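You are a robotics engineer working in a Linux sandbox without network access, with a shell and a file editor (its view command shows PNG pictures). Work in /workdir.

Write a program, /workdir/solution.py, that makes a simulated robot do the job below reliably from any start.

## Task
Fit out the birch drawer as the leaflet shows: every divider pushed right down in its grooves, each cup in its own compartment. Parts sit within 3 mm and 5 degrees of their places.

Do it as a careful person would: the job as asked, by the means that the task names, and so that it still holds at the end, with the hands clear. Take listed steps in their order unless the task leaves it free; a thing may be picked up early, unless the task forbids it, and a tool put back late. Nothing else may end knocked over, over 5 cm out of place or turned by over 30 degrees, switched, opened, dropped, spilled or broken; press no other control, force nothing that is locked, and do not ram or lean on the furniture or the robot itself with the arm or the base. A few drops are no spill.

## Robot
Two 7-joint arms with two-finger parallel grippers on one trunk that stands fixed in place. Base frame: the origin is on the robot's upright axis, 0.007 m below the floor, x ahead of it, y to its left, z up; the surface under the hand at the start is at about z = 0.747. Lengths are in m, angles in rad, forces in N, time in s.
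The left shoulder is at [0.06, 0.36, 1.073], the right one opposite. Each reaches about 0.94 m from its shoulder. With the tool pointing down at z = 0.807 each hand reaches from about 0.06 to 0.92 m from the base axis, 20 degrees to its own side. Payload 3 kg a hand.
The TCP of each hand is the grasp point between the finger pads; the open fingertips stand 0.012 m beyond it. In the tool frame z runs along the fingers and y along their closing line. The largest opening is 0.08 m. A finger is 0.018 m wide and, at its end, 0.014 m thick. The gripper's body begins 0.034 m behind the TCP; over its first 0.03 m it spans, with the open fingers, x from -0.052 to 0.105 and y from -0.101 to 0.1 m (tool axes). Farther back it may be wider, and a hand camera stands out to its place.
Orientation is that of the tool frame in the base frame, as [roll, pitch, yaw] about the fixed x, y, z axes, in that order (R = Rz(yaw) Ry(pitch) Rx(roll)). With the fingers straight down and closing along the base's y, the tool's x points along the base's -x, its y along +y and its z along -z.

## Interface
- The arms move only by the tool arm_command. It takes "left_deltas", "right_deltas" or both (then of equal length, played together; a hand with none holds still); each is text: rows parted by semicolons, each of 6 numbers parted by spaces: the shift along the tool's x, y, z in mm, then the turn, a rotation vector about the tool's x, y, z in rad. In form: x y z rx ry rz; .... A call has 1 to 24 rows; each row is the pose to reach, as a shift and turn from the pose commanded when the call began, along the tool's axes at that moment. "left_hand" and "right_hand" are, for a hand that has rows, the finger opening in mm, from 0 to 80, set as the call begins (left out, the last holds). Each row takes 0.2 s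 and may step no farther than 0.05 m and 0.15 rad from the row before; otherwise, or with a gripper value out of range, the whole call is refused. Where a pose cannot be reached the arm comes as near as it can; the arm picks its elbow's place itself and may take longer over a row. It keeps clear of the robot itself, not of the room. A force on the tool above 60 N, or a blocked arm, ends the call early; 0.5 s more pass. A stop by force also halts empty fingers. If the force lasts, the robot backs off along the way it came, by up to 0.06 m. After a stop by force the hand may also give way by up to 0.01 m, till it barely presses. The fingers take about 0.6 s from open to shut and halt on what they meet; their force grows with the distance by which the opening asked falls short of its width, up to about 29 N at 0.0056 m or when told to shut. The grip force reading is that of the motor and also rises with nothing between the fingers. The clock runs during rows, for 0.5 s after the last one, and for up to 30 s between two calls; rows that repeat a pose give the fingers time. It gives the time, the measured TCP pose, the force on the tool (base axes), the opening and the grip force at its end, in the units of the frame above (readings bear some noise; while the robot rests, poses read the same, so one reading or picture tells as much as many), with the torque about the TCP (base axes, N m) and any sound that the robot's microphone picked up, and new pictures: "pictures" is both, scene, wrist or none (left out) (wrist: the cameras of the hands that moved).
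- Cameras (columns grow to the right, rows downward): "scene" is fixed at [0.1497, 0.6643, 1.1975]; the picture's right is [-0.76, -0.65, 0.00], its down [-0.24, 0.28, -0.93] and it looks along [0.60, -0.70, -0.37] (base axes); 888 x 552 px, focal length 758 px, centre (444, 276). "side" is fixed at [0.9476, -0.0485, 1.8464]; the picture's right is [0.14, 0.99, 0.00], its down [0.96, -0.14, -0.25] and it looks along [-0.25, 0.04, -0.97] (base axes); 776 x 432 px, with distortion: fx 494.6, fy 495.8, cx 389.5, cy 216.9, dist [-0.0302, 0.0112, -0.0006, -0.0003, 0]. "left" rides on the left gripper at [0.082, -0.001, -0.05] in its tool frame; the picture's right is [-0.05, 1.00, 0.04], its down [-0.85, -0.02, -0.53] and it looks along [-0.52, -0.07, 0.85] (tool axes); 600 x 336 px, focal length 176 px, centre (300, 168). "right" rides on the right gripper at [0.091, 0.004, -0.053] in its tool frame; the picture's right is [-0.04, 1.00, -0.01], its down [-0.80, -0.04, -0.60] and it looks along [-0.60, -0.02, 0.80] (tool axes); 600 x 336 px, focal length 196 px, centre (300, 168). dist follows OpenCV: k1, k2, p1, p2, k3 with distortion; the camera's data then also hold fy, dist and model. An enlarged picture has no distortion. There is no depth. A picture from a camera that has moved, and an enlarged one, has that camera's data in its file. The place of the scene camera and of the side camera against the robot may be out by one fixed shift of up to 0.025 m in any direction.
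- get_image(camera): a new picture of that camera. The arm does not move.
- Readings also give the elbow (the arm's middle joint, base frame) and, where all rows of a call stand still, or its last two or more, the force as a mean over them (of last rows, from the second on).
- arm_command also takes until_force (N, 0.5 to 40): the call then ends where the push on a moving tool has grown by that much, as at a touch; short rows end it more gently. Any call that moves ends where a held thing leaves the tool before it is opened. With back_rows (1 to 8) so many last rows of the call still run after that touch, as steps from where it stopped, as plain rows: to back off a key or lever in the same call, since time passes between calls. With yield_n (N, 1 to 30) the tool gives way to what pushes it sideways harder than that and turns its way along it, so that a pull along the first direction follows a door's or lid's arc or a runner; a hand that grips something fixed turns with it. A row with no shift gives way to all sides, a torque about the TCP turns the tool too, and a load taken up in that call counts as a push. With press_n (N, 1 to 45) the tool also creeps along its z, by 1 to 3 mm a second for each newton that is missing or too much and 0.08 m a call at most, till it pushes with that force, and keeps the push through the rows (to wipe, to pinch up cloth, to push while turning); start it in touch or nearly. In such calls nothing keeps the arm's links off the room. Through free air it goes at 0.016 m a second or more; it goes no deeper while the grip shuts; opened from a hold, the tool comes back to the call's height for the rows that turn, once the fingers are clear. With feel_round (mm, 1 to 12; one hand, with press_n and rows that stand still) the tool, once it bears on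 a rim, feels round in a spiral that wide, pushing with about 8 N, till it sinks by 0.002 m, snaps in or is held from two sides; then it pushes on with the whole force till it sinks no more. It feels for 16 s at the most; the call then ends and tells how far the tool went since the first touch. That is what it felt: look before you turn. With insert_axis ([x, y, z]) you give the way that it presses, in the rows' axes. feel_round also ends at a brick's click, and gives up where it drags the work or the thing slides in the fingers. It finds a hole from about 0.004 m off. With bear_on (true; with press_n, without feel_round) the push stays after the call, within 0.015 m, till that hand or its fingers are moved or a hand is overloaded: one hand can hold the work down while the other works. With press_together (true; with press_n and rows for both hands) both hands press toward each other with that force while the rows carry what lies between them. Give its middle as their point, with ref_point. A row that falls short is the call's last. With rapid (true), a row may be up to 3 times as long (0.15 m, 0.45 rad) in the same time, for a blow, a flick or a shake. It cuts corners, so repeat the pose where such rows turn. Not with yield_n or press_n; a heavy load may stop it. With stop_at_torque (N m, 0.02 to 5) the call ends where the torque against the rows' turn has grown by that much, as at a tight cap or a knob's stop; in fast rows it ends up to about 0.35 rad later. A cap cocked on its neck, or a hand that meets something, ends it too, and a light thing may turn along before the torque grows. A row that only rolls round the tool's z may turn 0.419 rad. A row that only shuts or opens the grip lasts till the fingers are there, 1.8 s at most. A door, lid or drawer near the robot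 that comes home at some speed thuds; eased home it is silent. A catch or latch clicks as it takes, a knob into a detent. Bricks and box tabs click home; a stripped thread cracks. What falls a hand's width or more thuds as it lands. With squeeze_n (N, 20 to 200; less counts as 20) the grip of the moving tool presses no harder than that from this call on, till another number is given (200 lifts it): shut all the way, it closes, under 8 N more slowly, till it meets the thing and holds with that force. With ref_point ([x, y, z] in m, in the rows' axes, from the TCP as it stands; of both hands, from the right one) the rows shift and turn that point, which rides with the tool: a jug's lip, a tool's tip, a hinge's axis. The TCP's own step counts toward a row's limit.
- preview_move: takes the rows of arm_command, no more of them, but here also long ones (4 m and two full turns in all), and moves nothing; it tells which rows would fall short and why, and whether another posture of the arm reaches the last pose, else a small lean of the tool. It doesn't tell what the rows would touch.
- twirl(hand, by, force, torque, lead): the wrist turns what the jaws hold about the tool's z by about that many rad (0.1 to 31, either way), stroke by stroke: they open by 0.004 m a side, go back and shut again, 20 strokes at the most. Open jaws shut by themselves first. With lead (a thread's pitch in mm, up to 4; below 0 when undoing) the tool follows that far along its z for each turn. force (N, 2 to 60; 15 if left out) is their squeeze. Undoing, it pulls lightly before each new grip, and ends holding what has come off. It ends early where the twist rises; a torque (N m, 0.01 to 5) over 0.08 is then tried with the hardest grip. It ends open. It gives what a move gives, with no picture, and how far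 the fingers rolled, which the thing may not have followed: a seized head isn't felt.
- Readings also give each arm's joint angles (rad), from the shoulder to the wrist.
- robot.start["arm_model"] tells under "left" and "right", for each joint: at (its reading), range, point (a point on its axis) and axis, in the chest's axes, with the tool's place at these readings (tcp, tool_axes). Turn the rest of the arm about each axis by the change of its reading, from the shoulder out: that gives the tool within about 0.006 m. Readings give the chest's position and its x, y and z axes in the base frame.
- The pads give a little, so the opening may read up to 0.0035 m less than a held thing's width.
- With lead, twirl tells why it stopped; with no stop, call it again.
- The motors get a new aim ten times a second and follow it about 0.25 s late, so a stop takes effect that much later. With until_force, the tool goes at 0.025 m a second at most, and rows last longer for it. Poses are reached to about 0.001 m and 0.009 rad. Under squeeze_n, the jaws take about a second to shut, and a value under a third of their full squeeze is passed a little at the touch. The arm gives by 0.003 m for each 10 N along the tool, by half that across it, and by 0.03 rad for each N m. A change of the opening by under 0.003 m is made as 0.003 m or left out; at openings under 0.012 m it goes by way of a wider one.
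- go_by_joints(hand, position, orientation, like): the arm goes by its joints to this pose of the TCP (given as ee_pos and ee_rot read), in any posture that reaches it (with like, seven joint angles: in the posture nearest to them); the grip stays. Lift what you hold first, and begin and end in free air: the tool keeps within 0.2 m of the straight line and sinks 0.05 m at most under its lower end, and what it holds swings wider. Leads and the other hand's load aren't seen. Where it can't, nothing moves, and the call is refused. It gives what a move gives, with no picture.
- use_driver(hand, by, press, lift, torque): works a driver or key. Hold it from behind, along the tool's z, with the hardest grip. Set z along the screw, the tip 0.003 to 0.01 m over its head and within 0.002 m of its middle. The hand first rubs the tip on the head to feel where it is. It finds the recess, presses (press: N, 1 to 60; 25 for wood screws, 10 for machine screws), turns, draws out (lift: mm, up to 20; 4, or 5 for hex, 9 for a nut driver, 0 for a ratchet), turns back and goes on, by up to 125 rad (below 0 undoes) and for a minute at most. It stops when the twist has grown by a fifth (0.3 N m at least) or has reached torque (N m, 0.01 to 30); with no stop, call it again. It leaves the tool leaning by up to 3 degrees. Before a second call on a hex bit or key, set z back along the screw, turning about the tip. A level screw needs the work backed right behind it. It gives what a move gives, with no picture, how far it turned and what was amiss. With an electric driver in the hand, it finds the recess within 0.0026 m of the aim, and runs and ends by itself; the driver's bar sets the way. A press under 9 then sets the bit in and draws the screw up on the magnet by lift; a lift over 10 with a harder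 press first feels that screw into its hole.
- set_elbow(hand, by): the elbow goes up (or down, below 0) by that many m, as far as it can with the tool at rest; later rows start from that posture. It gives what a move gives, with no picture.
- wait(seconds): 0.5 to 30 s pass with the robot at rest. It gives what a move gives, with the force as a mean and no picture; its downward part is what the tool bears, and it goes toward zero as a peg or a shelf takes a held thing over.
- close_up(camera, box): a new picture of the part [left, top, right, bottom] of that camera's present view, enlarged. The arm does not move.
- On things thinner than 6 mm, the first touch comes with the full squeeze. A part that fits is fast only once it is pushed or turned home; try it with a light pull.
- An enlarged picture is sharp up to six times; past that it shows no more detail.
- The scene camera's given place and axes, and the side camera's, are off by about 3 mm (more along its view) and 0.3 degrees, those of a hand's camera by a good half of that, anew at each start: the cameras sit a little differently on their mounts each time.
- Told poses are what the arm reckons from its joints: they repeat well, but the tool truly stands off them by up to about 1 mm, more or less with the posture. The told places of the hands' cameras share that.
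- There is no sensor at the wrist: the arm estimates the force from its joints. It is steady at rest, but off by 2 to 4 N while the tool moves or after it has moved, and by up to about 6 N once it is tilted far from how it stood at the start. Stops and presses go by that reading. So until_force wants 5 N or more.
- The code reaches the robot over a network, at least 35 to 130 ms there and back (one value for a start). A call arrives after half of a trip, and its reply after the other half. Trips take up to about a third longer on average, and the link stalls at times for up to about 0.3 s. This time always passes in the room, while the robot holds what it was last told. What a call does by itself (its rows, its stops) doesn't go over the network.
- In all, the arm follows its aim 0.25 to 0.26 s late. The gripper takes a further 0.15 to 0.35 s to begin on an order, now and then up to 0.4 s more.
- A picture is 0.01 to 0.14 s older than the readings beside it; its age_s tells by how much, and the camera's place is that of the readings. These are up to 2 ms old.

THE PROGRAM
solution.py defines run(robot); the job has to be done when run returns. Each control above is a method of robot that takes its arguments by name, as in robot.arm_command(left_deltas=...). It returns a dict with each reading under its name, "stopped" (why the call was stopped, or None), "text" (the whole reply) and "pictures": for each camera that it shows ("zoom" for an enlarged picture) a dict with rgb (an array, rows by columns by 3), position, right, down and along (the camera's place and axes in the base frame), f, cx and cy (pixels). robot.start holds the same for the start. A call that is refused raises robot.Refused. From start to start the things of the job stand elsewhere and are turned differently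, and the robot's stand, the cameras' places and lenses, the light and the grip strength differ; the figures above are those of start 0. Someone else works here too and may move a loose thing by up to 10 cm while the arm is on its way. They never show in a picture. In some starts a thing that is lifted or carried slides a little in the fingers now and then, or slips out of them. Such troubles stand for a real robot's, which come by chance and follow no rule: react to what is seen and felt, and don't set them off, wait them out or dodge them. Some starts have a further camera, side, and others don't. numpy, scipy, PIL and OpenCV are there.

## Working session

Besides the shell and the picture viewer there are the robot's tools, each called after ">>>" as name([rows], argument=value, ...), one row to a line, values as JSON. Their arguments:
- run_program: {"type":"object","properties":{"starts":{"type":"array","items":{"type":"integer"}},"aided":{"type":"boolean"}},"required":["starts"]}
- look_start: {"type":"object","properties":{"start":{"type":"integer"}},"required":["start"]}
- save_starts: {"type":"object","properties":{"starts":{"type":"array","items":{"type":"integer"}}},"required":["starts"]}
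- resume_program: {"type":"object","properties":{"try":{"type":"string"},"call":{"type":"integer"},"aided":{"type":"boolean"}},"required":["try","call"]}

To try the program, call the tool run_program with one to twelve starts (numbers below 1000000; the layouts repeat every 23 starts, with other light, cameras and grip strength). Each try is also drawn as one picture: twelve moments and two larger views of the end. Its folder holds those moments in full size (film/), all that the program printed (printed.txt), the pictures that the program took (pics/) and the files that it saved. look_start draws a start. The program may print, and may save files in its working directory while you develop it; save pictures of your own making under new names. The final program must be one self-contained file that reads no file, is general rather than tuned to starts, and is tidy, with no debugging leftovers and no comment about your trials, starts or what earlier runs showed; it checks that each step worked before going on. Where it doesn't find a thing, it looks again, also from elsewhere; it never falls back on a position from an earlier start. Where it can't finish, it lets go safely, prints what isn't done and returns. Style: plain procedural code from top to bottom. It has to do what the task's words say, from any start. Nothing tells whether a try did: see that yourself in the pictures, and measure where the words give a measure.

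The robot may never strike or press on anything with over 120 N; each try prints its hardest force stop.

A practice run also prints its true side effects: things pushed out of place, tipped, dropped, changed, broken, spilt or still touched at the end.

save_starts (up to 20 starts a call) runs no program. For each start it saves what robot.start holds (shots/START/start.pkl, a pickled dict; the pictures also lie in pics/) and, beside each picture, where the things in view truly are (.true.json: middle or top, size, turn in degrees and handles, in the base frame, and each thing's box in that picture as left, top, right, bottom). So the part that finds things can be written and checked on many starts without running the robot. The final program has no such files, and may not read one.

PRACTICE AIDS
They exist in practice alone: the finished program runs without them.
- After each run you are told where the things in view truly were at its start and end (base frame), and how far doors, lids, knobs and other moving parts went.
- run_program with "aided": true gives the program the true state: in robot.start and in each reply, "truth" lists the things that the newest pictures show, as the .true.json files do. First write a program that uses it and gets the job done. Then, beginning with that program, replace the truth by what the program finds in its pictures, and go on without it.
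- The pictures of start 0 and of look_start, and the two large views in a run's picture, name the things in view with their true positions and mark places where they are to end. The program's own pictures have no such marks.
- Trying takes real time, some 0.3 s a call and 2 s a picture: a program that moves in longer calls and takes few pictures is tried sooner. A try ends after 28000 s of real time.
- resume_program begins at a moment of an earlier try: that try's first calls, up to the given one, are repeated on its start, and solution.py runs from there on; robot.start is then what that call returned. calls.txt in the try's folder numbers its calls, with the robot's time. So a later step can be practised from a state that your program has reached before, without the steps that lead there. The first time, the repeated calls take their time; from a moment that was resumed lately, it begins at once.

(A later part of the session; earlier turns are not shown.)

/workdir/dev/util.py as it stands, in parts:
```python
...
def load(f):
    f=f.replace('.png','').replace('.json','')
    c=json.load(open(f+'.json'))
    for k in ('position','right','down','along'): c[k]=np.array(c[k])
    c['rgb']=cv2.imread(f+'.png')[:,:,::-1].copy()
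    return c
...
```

View /workdir/dev/a8.png

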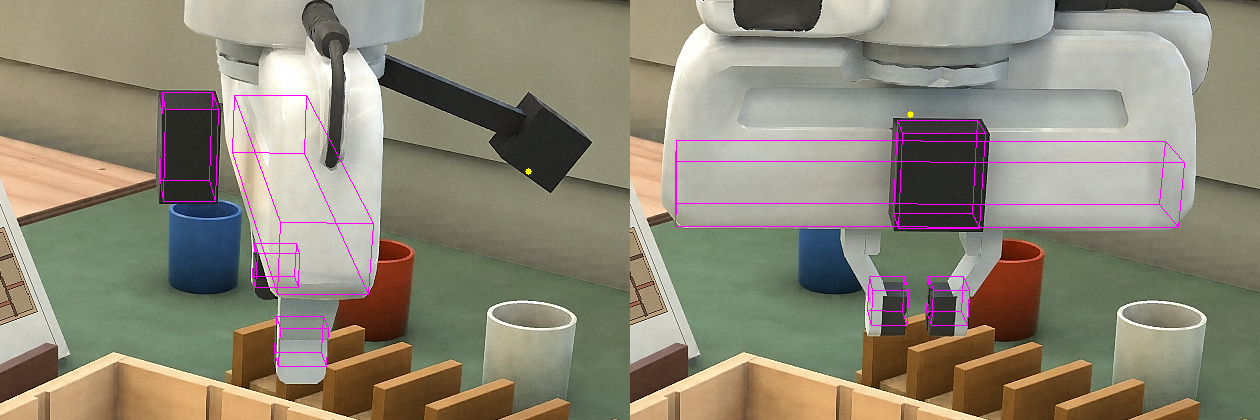

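View /workdir/start0/pics/000_scene.png

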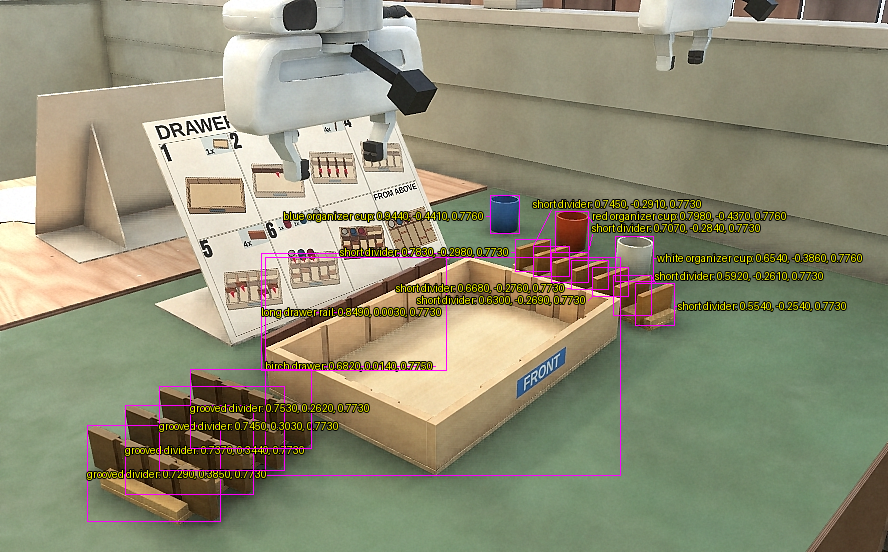

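View /workdir/start0/pics/000_side.png

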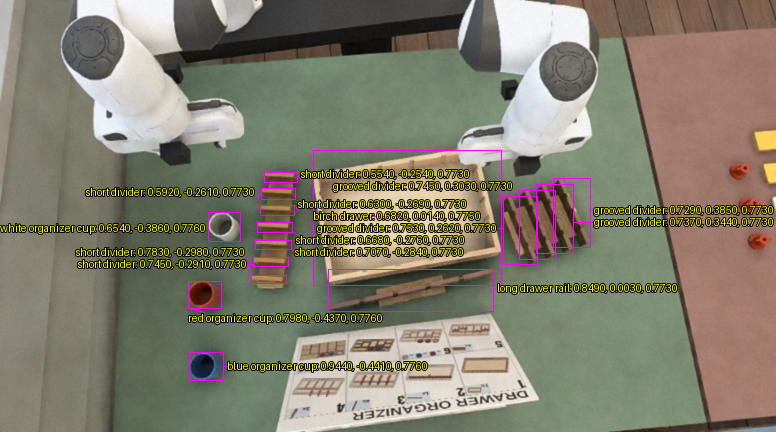

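```bash
cd /workdir && cat shots/0/pics/*scene.true.json | head -c 3500; echo; ls shots shots/0 shots/0/pics; cat dev/t3.py dev/t5.py dev/t6.py dev/mont.py
```

```text
{"time_s": 0.0, "things": [{"name": "birch drawer", "centre": [0.682, 0.014, 0.775], "size": [0.374, 0.244, 0.056], "yaw": -88.0, "tilt": 0, "foot_top_z": [0.747, 0.803], "box": [265, 257, 620, 475]}, {"name": "long drawer rail", "centre": [0.849, 0.003, 0.773], "size": [0.356, 0.009, 0.042], "yaw": 94.0, "tilt": 0, "foot_top_z": [0.753, 0.794], "box": [261, 253, 446, 370]}, {"name": "grooved divider", "centre": [0.729, 0.385, 0.773], "size": [0.154, 0.009, 0.042], "yaw": -169.0, "tilt": 0, "foot_top_z": [0.753, 0.794], "box": [87, 425, 220, 521]}, {"name": "grooved divider", "centre": [0.737, 0.344, 0.773], "size": [0.154, 0.009, 0.042], "yaw": -169.0, "tilt": 0, "foot_top_z": [0.753, 0.794], "box": [125, 405, 253, 494]}, {"name": "grooved divider", "centre": [0.745, 0.303, 0.773], "size": [0.154, 0.009, 0.042], "yaw": -169.0, "tilt": 0, "foot_top_z": [0.753, 0.794], "box": [159, 386, 284, 470]}, {"name": "grooved divider", "centre": [0.753, 0.262, 0.773], "size": [0.154, 0.009, 0.042], "yaw": -169.0, "tilt": 0, "foot_top_z": [0.753, 0.794], "box": [190, 369, 311, 448]}, {"name": "short divider", "centre": [0.554, -0.254, 0.773], "size": [0.068, 0.009, 0.042], "yaw": -101.0, "tilt": 0, "foot_top_z": [0.753, 0.794], "box": [635, 283, 674, 325]}, {"name": "short divider", "centre": [0.592, -0.261, 0.773], "size": [0.068, 0.009, 0.042], "yaw": -101.0, "tilt": 0, "foot_top_z": [0.753, 0.794], "box": [613, 275, 651, 315]}, {"name": "short divider", "centre": [0.63, -0.269, 0.773], "size": [0.068, 0.009, 0.042], "yaw": -101.0, "tilt": 0, "foot_top_z": [0.753, 0.794], "box": [592, 267, 628, 296]}, {"name": "short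 divider", "centre": [0.668, -0.276, 0.773], "size": [0.068, 0.009, 0.042], "yaw": -101.0, "tilt": 0, "foot_top_z": [0.753, 0.794], "box": [571, 260, 608, 289]}, {"name": "short divider", "centre": [0.707, -0.284, 0.773], "size": [0.068, 0.009, 0.042], "yaw": -101.0, "tilt": 0, "foot_top_z": [0.753, 0.794], "box": [551, 252, 588, 282]}, {"name": "short divider", "centre": [0.745, -0.291, 0.773], "size": [0.068, 0.009, 0.042], "yaw": -101.0, "tilt": 0, "foot_top_z": [0.753, 0.794], "box": [533, 246, 569, 276]}, {"name": "short divider", "centre": [0.783, -0.298, 0.773], "size": [0.068, 0.009, 0.042], "yaw": -101.0, "tilt": 0, "foot_top_z": [0.753, 0.794], "box": [515, 239, 550, 271]}, {"name": "white organizer cup", "centre": [0.654, -0.386, 0.776], "size": [0.054, 0.052, 0.057], "yaw": -106.0, "tilt": 0, "foot_top_z": [0.747, 0.804], "box": [615, 236, 653, 281]}, {"name": "blue organizer cup", "centre": [0.944, -0.441, 0.776], "size": [0.054, 0.052, 0.057], "yaw": -52.0, "tilt": 0, "foot_top_z": [0.747, 0.804], "box": [490, 195, 519, 233]}, {"name": "red organizer cup", "centre": [0.798, -0.437, 0.776], "size": [0.054, 0.052, 0.057], "yaw": -105.0, "tilt": 0, "foot_top_z": [0.747, 0.804], "box": [555, 211, 588, 252]}]}
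shots:
0
1
10
11
2
3
4
5
6
7
8
9

shots/0:
pics
start.pkl

shots/0/pics:
000_left.json
000_left.png
000_left.true.json
000_right.json
000_right.png
000_right.true.json
000_scene.json
000_scene.png
000_scene.true.json
000_side.json
000_side.png
000_side.true.json
exec(open('/workdir/dev/lib.py').read())
out={};ims=[]
for d in sets():
    t0=time.time()
    tr=[t for t in d['truth'] if t['name']=='birch drawer'][0]
    v=[v for v in d['views'] if v['tag']=='over'][0]
    best=max((detect([v],top_outline('drawer',s),0.743+0.061*s,(0.66,-0.03),(0.2,0.35),np.radians(np.arange(-24,25,2)),0.004)[0]+(s,) for s in np.arange(0.88,1.13,0.02)))
    sc,x,y,yaw,s=best
    t1=time.time()
    T=upright(x,y,0.743,yaw)
    T,g,q=fit_edges([v],*item('drawer',T,s),[.01,.01,0,0,0,.05,.03]); s*=g
    vs=[v for v in d['views'] if v['tag'] in('over',)]
    # height along the first view's rays
    cand=[]
    e=v['eye'][:3,3]
    for k in np.arange(0.93,1.07,0.005):
        Tk=pose(e+(T[:3,3]-e)*k,T[:3,:3])
        cand.append((fit_edges(vs[1:],*item('drawer',Tk,s*k),[.001,.001,0,0,0,.003,0],reach=1.5)[2],k,Tk))
    q2,k,T=max(cand,key=lambda c:c[0]); s*=k
    T,g,q3=fit_edges(vs,*item('drawer',T,s),[.01,.01,.01,0,0,.05,.03]); s*=g
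    vs=[v for v in d['views'] if v['tag'] in('drawerz',)]
    T,g,q4=fit_edges(vs,*item('drawer',T,s),[.01,.01,.01,0,0,.05,.03],reach=4); s*=g
    print(d['name'],'score %.2f q %.2f %.2f %.2f %.2f'%(sc,q,q2,q3,q4),'err',(T[:3,3]-[*tr['centre'][:2],tr['foot_top_z'][0]])*1000,'yaw %.1f'%(np.degrees(yaw_of(T))-(tr['yaw']%180-90)),'L %.1f'%(s*404-tr['size'][0]*1000),'t %.1f %.1f'%(t1-t0,time.time()-t1))
    out[d['name']]=(T,s)
    ims.append(draw(vs[0],[item('drawer',T,s)],1.5))
pickle.dump(out,open('dev/drawers.pkl','wb'))
mont(ims[:2],'dev/a5.png',2)
exec(open('/workdir/dev/lib.py').read())
B=pickle.load(open('dev/drawers.pkl','rb'))
def X(e): return pose(e[:3],turn(e[3:]))
def fedges(w,g):
    zt,b,d,zf,c=g; E=[]
    for sd in (-1,1):
        y=lambda a: sd*(w/2+a)
        E+=[[[.009,y(.002),zt],[.009,y(.013),zt]],[[.009,y(b),-.004],[.009,y(b),.0085]],[[.009,y(d),-.004],[.009,y(d),.0085]],
            [[-.009,y(.001),zf],[-.009,y(.0055),zf]],[[-.007,y(c),zf],[.007,y(c),zf]]]
    return np.array(E)
g=np.array([.0095,.0093,.0142,-.0055,.0085])
C=[]
for d in sets():
    for h in HANDS:
        vs=[v for v in d['views'] if v['tag']=='fingerz' and v['hand']==h]
        m0=B[d['name']][2][h]
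        for v in vs: v['eye0']=v['eye']
        C.append(dict(vs=vs,m0=m0,m=m0.copy(),n=d['name'][-2:]+h[0]))
for wd in (4,4,3,2,1.5,1,0.7,0.5,0.5):
    Hg=np.zeros((5,5));bg=np.zeros(5);keep=[];res=[]
    for c in C:
        H=np.zeros((11,11));b=np.zeros(11)
        for v in c['vs']:
            width=wd*v['f']/400
            v['eye']=v['eye0']@X(c['m']); E=fedges(v['width'],g); cnt=np.full(10,8)
            p,dr=along_edges(E,cnt); dp=np.stack([(along_edges(fedges(v['width'],g+1e-4*e),cnt)[0]-p)/1e-4 for e in np.eye(5)],1)
            T=v['tool'];P=carry(T,p)
            off,st,sl=find_edges(v,P,dr@T[:3,:3].T,np.ceil(2*width))
            merit=st/(st+10)/(1+(off/width)**2)**2; k=merit.argmax(1); e=np.arange(len(k)); w=merit[e,k]*2/width**2; r=off[e,k]
            gc=sl@v['eye'][:3,:3]
            J=np.c_[(dp*(sl@T[:3,:3])[:,None]).sum(2),-gc,-np.cross(carry(inv(v['eye']),P),gc)]
            H+=J.T@(J*w[:,None]);b+=J.T@(w*r); res.append(np.sqrt((w*r*r).sum()/w.sum()))
        sig=np.array([.001]*3+[.0015]*3)
        H[5:,5:]+=np.diag(1/sig**2); b[5:]-=(c['m']-c['m0'])/sig**2
        Hi=inv(H[5:,5:]);Hg+=H[:5,:5]-H[:5,5:]@Hi@H[5:,:5];bg+=b[:5]-H[:5,5:]@Hi@b[5:];keep.append((Hi,H[5:,:5],b[5:]))
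    dg=np.linalg.solve(Hg,bg) if wd<3 else np.zeros(5); g+=dg
    for c,(Hi,K,b) in zip(C,keep): c['m']+=Hi@(b-K@dg)
print(g*1000,np.mean(res))
np.set_printoptions(precision=2)
for c in C: print(c['n'],c['m']*1000,(c['m']-c['m0'])*1000)
print(np.mean([c['m'] for c in C],0)*1000,np.std([c['m'] for c in C],0)*1000,np.std([c['m']-c['m0'] for c in C],0)*1000)
M=np.array([np.r_[(inv(c['vs'][0]['tool'])@c['vs'][0]['eye0'])[:3,3]*1000,(inv(c['vs'][0]['tool'])@c['vs'][0]['eye0'])[:3,2],c['vs'][0]['f']/2.2] for c in C]); print(M.min(0),M.max(0))
exec(open('/workdir/dev/lib.py').read())
B=pickle.load(open('dev/drawers.pkl','rb'))
NM={'rail':'long drawer rail','grooved':'grooved divider','short':'short divider','cup':'organizer cup'}
for d in sets():
    T,s,m=B[d['name']]; S['scale']=s; z0=T[2,3]+0.0007
    line=d['name'][-2:]
    for kind,hand,off,half,yaws in (('grooved','left',(.05,.35),(.25,.2),range(-90,90,3)),('short','right',(0,-.35),(.3,.2),range(-90,90,5)),('cup','right',(0.05,-.35),(.33,.22),[0]),('rail',None,(.2,0),(.12,.25),np.arange(65,115,1.))):
        t0=time.time()
        vs=[v for v in d['views'] if v['tag']=='survey' and v['hand']==hand] if hand else [v for v in d['views'] if v['tag']=='drawer'][1::2]
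        tr=[t for t in d['truth'] if NM[kind] in t['name']]
        z=z0+(0.062 if kind=='cup' else 0.051)*s
        f=detect(vs,top_outline(kind,s),z,T[:2,3]+off,half,np.radians(yaws),0.0015,60,[(T,SHAPES['drawer']['boxes']*s)])
        good=[];bad=[];used=set()
        for sc,x,y,yaw in f:
            dd=[np.hypot(x-t['centre'][0],y-t['centre'][1]) for t in tr]; k=int(np.argmin(dd))
            if dd[k]<0.005 and k not in used: good.append(sc); used.add(k)
            elif dd[k]>=0.005: bad.append((sc,dd[k]))
        line+=' | %s %d/%d %.2f-%.2f bad %.2f@%.0f %.0fs'%(kind,len(good),len(tr),min(good+[9]),max(good+[0]),bad[0][0],bad[0][1]*1000,time.time()-t0)
    print(line)
import sys,cv2,numpy as np
def mont(files,out,cols=3,scale=1.0):
    ims=[cv2.imread(f) if isinstance(f,str) else f for f in files]
    ims=[cv2.resize(i,None,fx=scale,fy=scale,interpolation=cv2.INTER_AREA if scale<1 else cv2.INTER_CUBIC) for i in ims]
    h=max(i.shape[0] for i in ims);w=max(i.shape[1] for i in ims)
    rows=(len(ims)+cols-1)//cols
    M=np.zeros((rows*h,cols*w,3),np.uint8)
    for k,i in enumerate(ims):
        r,c=divmod(k,cols)
        M[r*h:r*h+i.shape[0],c*w:c*w+i.shape[1]]=i
    cv2.imwrite(out,M)
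if __name__=='__main__':
    mont(sys.argv[4:],sys.argv[1],int(sys.argv[2]),float(sys.argv[3]))
```

```bash
cd /workdir && python3 - <<'E'
import pickle,numpy as np
d=pickle.load(open('shots/0/start.pkl','rb'))
print([k for k in d])
print({k:(v if k!='joints' else v[:2]) for k,v in d['arm_model']['left'].items()} if isinstance(d['arm_model']['left'],dict) else d['arm_model']['left'][:2])
print({k:(v if k!='rgb' else v.shape) for k,v in d['pictures']['left'].items()})
for i in range(12):
    d=pickle.load(open(f'shots/{i}/start.pkl','rb')); p=d['pictures']['scene']
    print(i,np.round(p['position'],2),np.round(p['along'],2),p['f'],p['rgb'].shape,d['pictures']['left']['rgb'].shape,'side' in d['pictures'],np.round(d['left_ee_pos'],2),np.round(d['right_ee_pos'],2))
E
cat runs/007_start34/printed.txt | head -20; ls runs/007_start34/pics | head -40
```

```text
['stopped', 'text', 'time_s', 'left_ee_pos', 'left_ee_rot', 'left_force', 'left_torque', 'left_grip_width', 'left_grip_force', 'left_joint angles', 'left_elbow', 'right_ee_pos', 'right_ee_rot', 'right_force', 'right_torque', 'right_grip_width', 'right_grip_force', 'right_joint angles', 'right_elbow', 'chest position', 'chest axes', 'pictures', 'arm_model']
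{'at': [0.17506, 0.28274, 0.09617, 1.7832, -0.03089, 1.07634, 0.28239], 'range': [[-2.86234, 2.86234], [-1.72788, 1.72788], [-2.86234, 2.86234], [0.10472, 3.03687], [-2.86234, 2.86234], [-0.57596, 3.12414], [-3.64774, 2.07694]], 'point': [[0.06, 0.36, 0.0], [0.06, 0.36, 0.0], [0.1468, 0.3446, 0.3034], [0.2231, 0.3231, 0.2805], [0.5861, 0.2205, 0.1712], [0.5861, 0.2205, 0.1712], [0.6707, 0.1961, 0.0642]], 'axis': [[0.0, 0.0, -1.0], [0.1742, 0.9847, 0.0], [-0.2748, 0.0486, -0.9603], [0.2643, 0.9641, -0.0268], [-0.8458, 0.245, 0.4739], [0.2785, 0.9604, 0.0004], [-0.0008, -0.0002, 1.0]], 'slides': [False, False, False, False, False, False, False], 'tcp': [0.6708, 0.1961, -0.0358], 'tool_axes': [[-1.0, -0.0002, -0.0008], [-0.0002, 1.0, 0.0002], [0.0008, 0.0002, -1.0]]}
{'position': array([0.5891, 0.1963, 1.0866]), 'right': array([ 0.0566,  0.9975, -0.0421]), 'down': array([ 0.8502, -0.026 ,  0.5258]), 'along': array([ 0.5234, -0.0656, -0.8495]), 'f': 176.3, 'cx': 300.0, 'cy': 168.0, 'age_s': 0.047, 'rgb': (336, 600, 3)}
0 [0.15 0.66 1.2 ] [ 0.6  -0.7  -0.37] 758.3 (552, 888, 3) (336, 600, 3) True [0.67 0.2  1.04] [ 0.59 -0.34  1.09]
1 [0.15 0.59 1.12] [ 0.63 -0.72 -0.3 ] 758.3 (552, 888, 3) (336, 600, 3) True [0.48 0.05 1.01] [ 0.55 -0.42  1.03]
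2 [0.28 1.09 1.35] [ 0.3  -0.86 -0.4 ] 758.3 (552, 888, 3) (336, 600, 3) True [0.41 0.04 1.08] [ 0.52 -0.33  1.1 ]
3 [0.02 0.91 1.29] [ 0.53 -0.77 -0.36] 758.3 (552, 888, 3) (336, 600, 3) True [0.41 0.03 1.06] [ 0.43 -0.28  1.03]
4 [-0.16 -0.74  1.28] [ 0.78  0.47 -0.42] 758.3 (552, 888, 3) (336, 600, 3) True [0.46 0.47 0.99] [ 0.39 -0.41  1.09]
5 [0.14 0.62 1.11] [ 0.64 -0.72 -0.26] 758.3 (552, 888, 3) (336, 600, 3) True [0.62 0.01 1.09] [ 0.45 -0.4   1.08]
6 [0.5  1.25 1.23] [ 0.12 -0.95 -0.3 ] 758.3 (552, 888, 3) (336, 600, 3) True [0.56 0.16 1.05] [ 0.54 -0.37  1.07]
7 [0.34 0.81 1.17] [ 0.41 -0.83 -0.38] 742.3 (552, 888, 3) (336, 600, 3) True [0.55 0.15 1.04] [ 0.59 -0.35  1.05]
8 [0.21 0.68 1.29] [ 0.58 -0.67 -0.46] 753.9 (552, 888, 3) (336, 600, 3) True [0.67 0.18 1.06] [ 0.52 -0.37  1.1 ]
9 [0.15 0.63 1.24] [ 0.6  -0.68 -0.43] 729.8 (552, 888, 3) (336, 600, 3) True [0.41 0.04 1.1 ] [ 0.48 -0.31  1.05]
10 [0.15 0.68 1.16] [ 0.55 -0.75 -0.37] 734.7 (552, 888, 3) (336, 600, 3) True [0.54 0.04 0.99] [ 0.46 -0.33  1.05]
11 [0.35 0.86 1.14] [ 0.4  -0.85 -0.35] 670.1 (552, 888, 3) (336, 600, 3) True [0.54 0.21 1.05] [ 0.6  -0.35  1.05]
over left True 0.0 [0.677 0.246] [0.374, 0.492, 0.227, 1.164, -0.07, 1.628, 0.279] [-0.3  0.6  0.2]
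drawer left True 0.1 [0.696 0.479] [0.361, 0.778, 0.164, 0.977, -0.024, 1.56, 0.492] [-0.   0.2  0.6]
drawer left True 0.0 [ 0.608 -0.798] [0.115, 0.403, 0.335, 1.592, -0.103, 1.129, -0.731] [-0.1 -0.2  0.5]
survey left True 0.0 [ 0.671 -0.505] [-0.021, 0.586, 0.087, 1.211, -0.15, 1.564, -0.428] [ 0.5 -0.6  0.1]
survey left True 0.0 [0.526 0.576] [0.077, 0.136, 0.009, 1.97, -0.077, 0.949, 0.63] [ 0.2  0.1 -0. ]
over right True 0.0 [ 0.679 -0.249] [0.312, 0.508, 0.267, 1.105, -0.063, 1.653, 0.283] [ -4.2 -22.3 -20.5]
drawer right True 0.2 [ 0.684 -0.554] [0.41, 0.719, 0.213, 1.108, -0.089, 1.393, 0.599] [ 0.2  0.6 -0.4]
drawer right True 0.0 [0.629 0.723] [0.155, 0.49, 0.396, 1.484, -0.155, 1.159, -0.635] [-0.  -0.1 -0.1]
survey right True 0.0 [ 0.672 -0.591] [0.003, 0.593, 0.059, 1.206, 0.086, 1.545, 0.545] [ 0.9 -0.1 -0.9]
survey right True 0.0 [0.526 0.475] [-0.124, 0.141, 0.148, 1.976, 0.038, 0.929, -0.499] [ 0.2  0.1 -0.5]



                                                                                                                                                                                                                                                                                                                                                                                                                                                                                                                                                                                                                                                                                                                                                                                                                                                                                                                                                                                                                                                                                                                                                                                                                                                                                                                                                                                                                                                                                                                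                                                                                                                                                                                                                                                                                                                                                                                                                                                                                                                                                                                                                                                                                                                                                                                                                                                                                                                                                                                                                                                                                    
000_left.json
000_left.png
000_right.json
000_right.png
000_scene.json
000_scene.png
000_side.json
000_side.png
004_left.json
004_left.png
006_left.json
006_left.png
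007_zoom.json
007_zoom.png
010_left.json
010_left.png
011_zoom.json
011_zoom.png
013_left.json
013_left.png
016_left.json
016_left.png
018_left.json
018_left.png
019_zoom.json
019_zoom.png
022_zoom.json
022_zoom.png
026_right.json
026_right.png
028_right.json
028_right.png
029_zoom.json
029_zoom.png
032_right.json
032_right.png
033_zoom.json
033_zoom.png
035_right.json
035_right.png
```

```bash
cd /workdir && python3 dev/mont.py dev/b1.png 3 0.62 $(for i in 1 2 3 4 5 6 7 8 9 10 11; do echo shots/$i/pics/000_scene.png; done)
```

```text
(no output)
```

View /workdir/dev/b1.png

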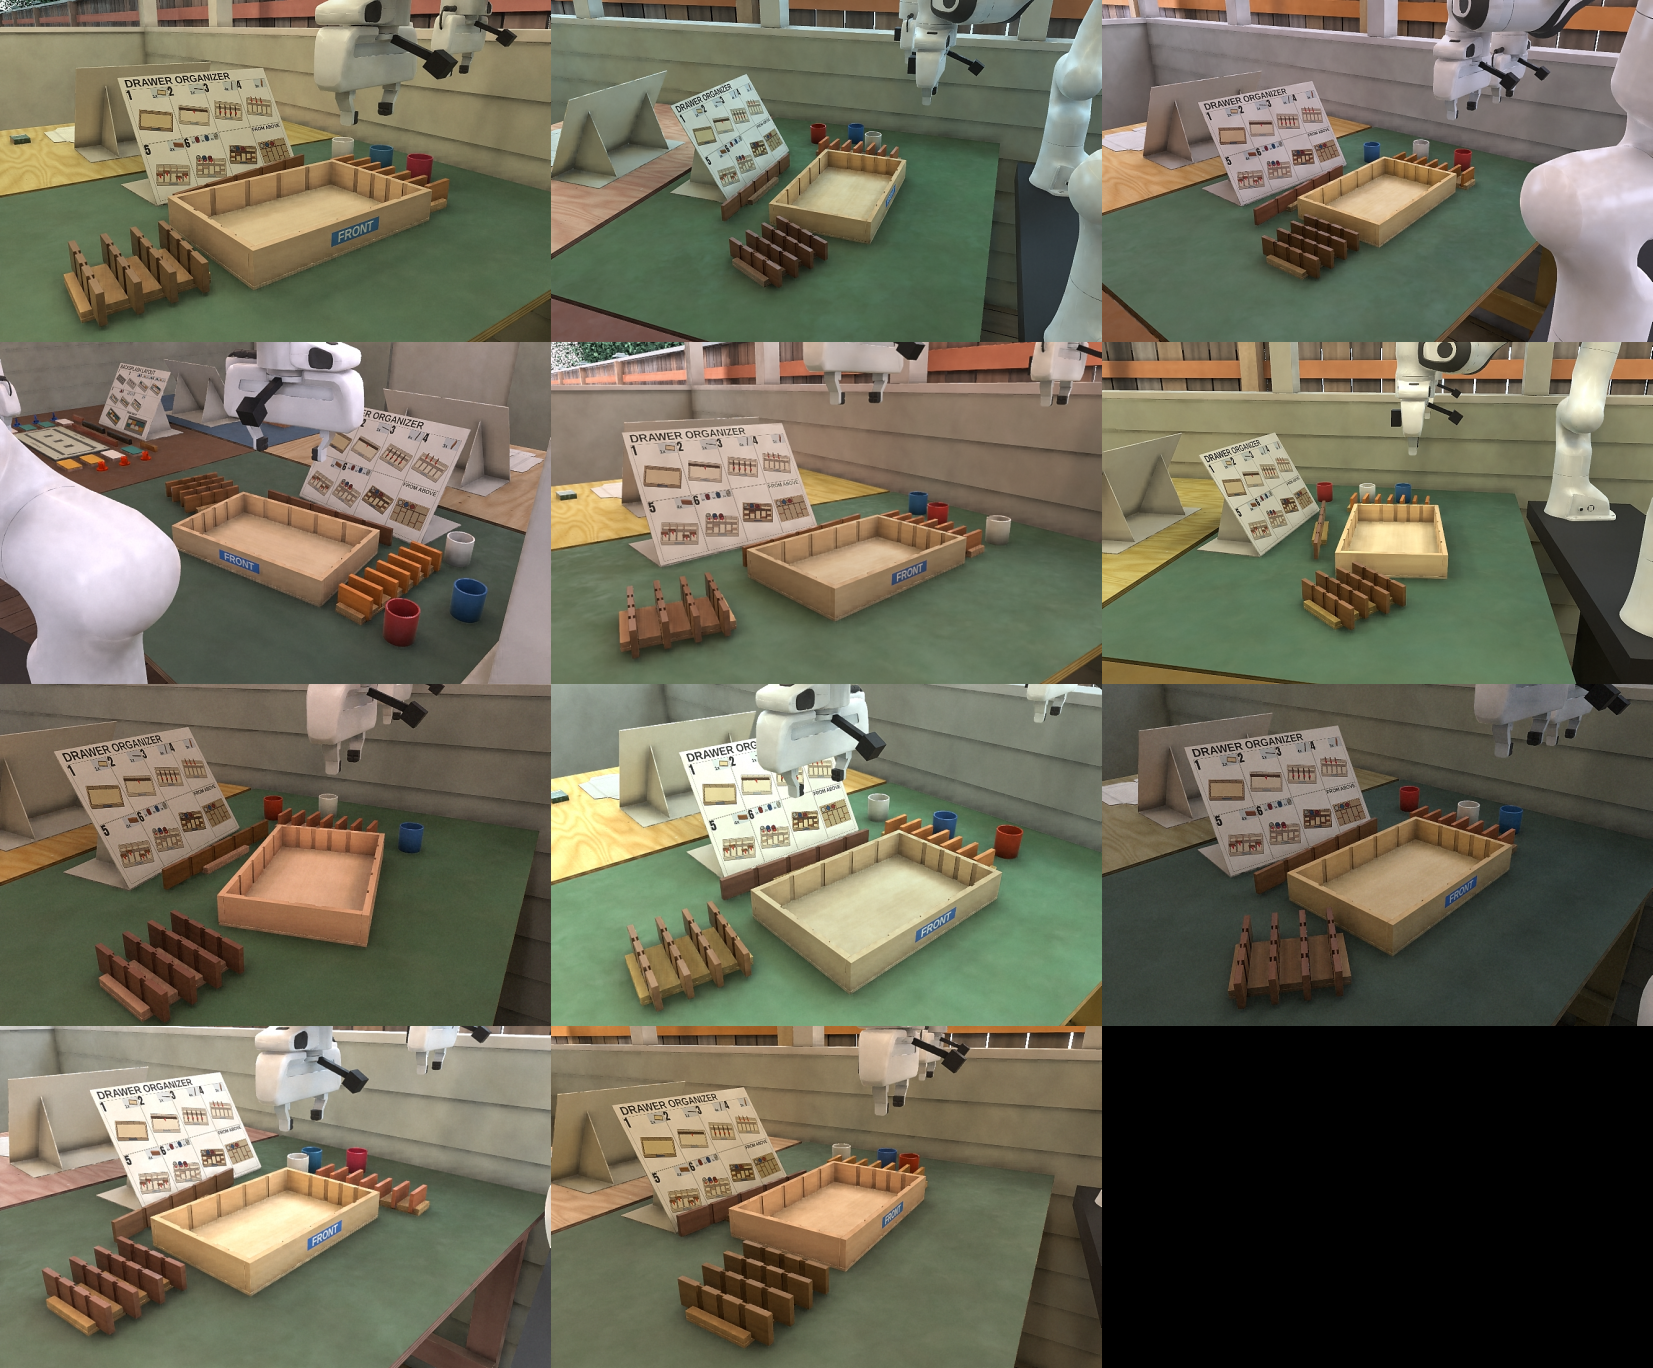

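```bash
cd /workdir && cut -c1-260 runs/007_start34/calls.txt | sed -n 18,26p; grep -h "^over" runs/00[67]*/printed.txt
```

```text
18 25.1 s close_up
19 27.7 s arm_command
20 31.7 s arm_command
21 31.9 s get_image
22 34.3 s arm_command
23 34.4 s get_image
24 34.5 s close_up
25 38.4 s arm_command
26 38.5 s get_image
over left True 0.0 [0.677 0.246] [0.386, 0.504, 0.211, 1.162, -0.065, 1.618, 0.283] [ 0.2 -0.2 -0.4]
over right True 0.0 [ 0.676 -0.253] [0.342, 0.515, 0.288, 1.168, -0.099, 1.611, 0.305] [0.5 0.9 0.7]
over left True 0.0 [0.675 0.25 ] [0.443, 0.489, 0.127, 1.183, -0.019, 1.606, 0.264] [ 0.5 -0.  -0.1]
over right True 0.0 [ 0.675 -0.253] [0.335, 0.496, 0.291, 1.18, -0.096, 1.618, 0.305] [ 0.4  0.3 -0.4]
over left True 0.0 [0.68 0.24] [0.422, 0.522, 0.152, 1.134, -0.038, 1.627, 0.258] [ 0.5 -0.3 -0.1]
over right True 0.0 [ 0.678 -0.246] [0.295, 0.52, 0.346, 1.15, -0.126, 1.634, 0.309] [ 0.2 -0.3  0.3]
over left True 0.0 [0.678 0.245] [0.251, 0.555, 0.419, 1.141, -0.169, 1.621, 0.328] [-0.7 -0.4  0.5]
over right True 0.0 [ 0.671 -0.245] [0.199, 0.513, 0.475, 1.201, -0.18, 1.613, 0.34] [ 0.4 -0.3 -0.4]
over left True 0.0 [0.677 0.253] [0.431, 0.496, 0.154, 1.166, -0.038, 1.616, 0.272] [-0.3 -0.1  0. ]
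over right True 0.0 [ 0.676 -0.252] [0.349, 0.508, 0.272, 1.166, -0.093, 1.62, 0.305] [-0.1 -0.1  0.2]
over left True 0.0 [0.68  0.252] [0.421, 0.515, 0.173, 1.138, -0.051, 1.628, 0.278] [0.2 0.  0.4]
over right True 0.0 [ 0.683 -0.247] [0.351, 0.546, 0.276, 1.101, -0.099, 1.649, 0.293] [0.1 0.8 0.3]
over left True 0.0 [0.677 0.249] [0.419, 0.494, 0.164, 1.162, -0.038, 1.627, 0.267] [ 0.8 -0.   0.3]
over right True 0.0 [ 0.683 -0.25 ] [0.346, 0.548, 0.29, 1.112, -0.11, 1.634, 0.307] [-0.5 -0.1  0.8]
over left True 0.0 [0.684 0.25 ] [0.445, 0.538, 0.138, 1.096, -0.035, 1.648, 0.271] [ 0.2 -0.   0.2]
over right True 0.0 [ 0.678 -0.254] [0.311, 0.522, 0.332, 1.148, -0.117, 1.627, 0.316] [-0.7 -0.6  0.1]
over left True 0.0 [0.677 0.246] [0.374, 0.492, 0.227, 1.164, -0.07, 1.628, 0.279] [-0.3  0.6  0.2]
over right True 0.0 [ 0.679 -0.249] [0.312, 0.508, 0.267, 1.105, -0.063, 1.653, 0.283] [ -4.2 -22.3 -20.5]
```

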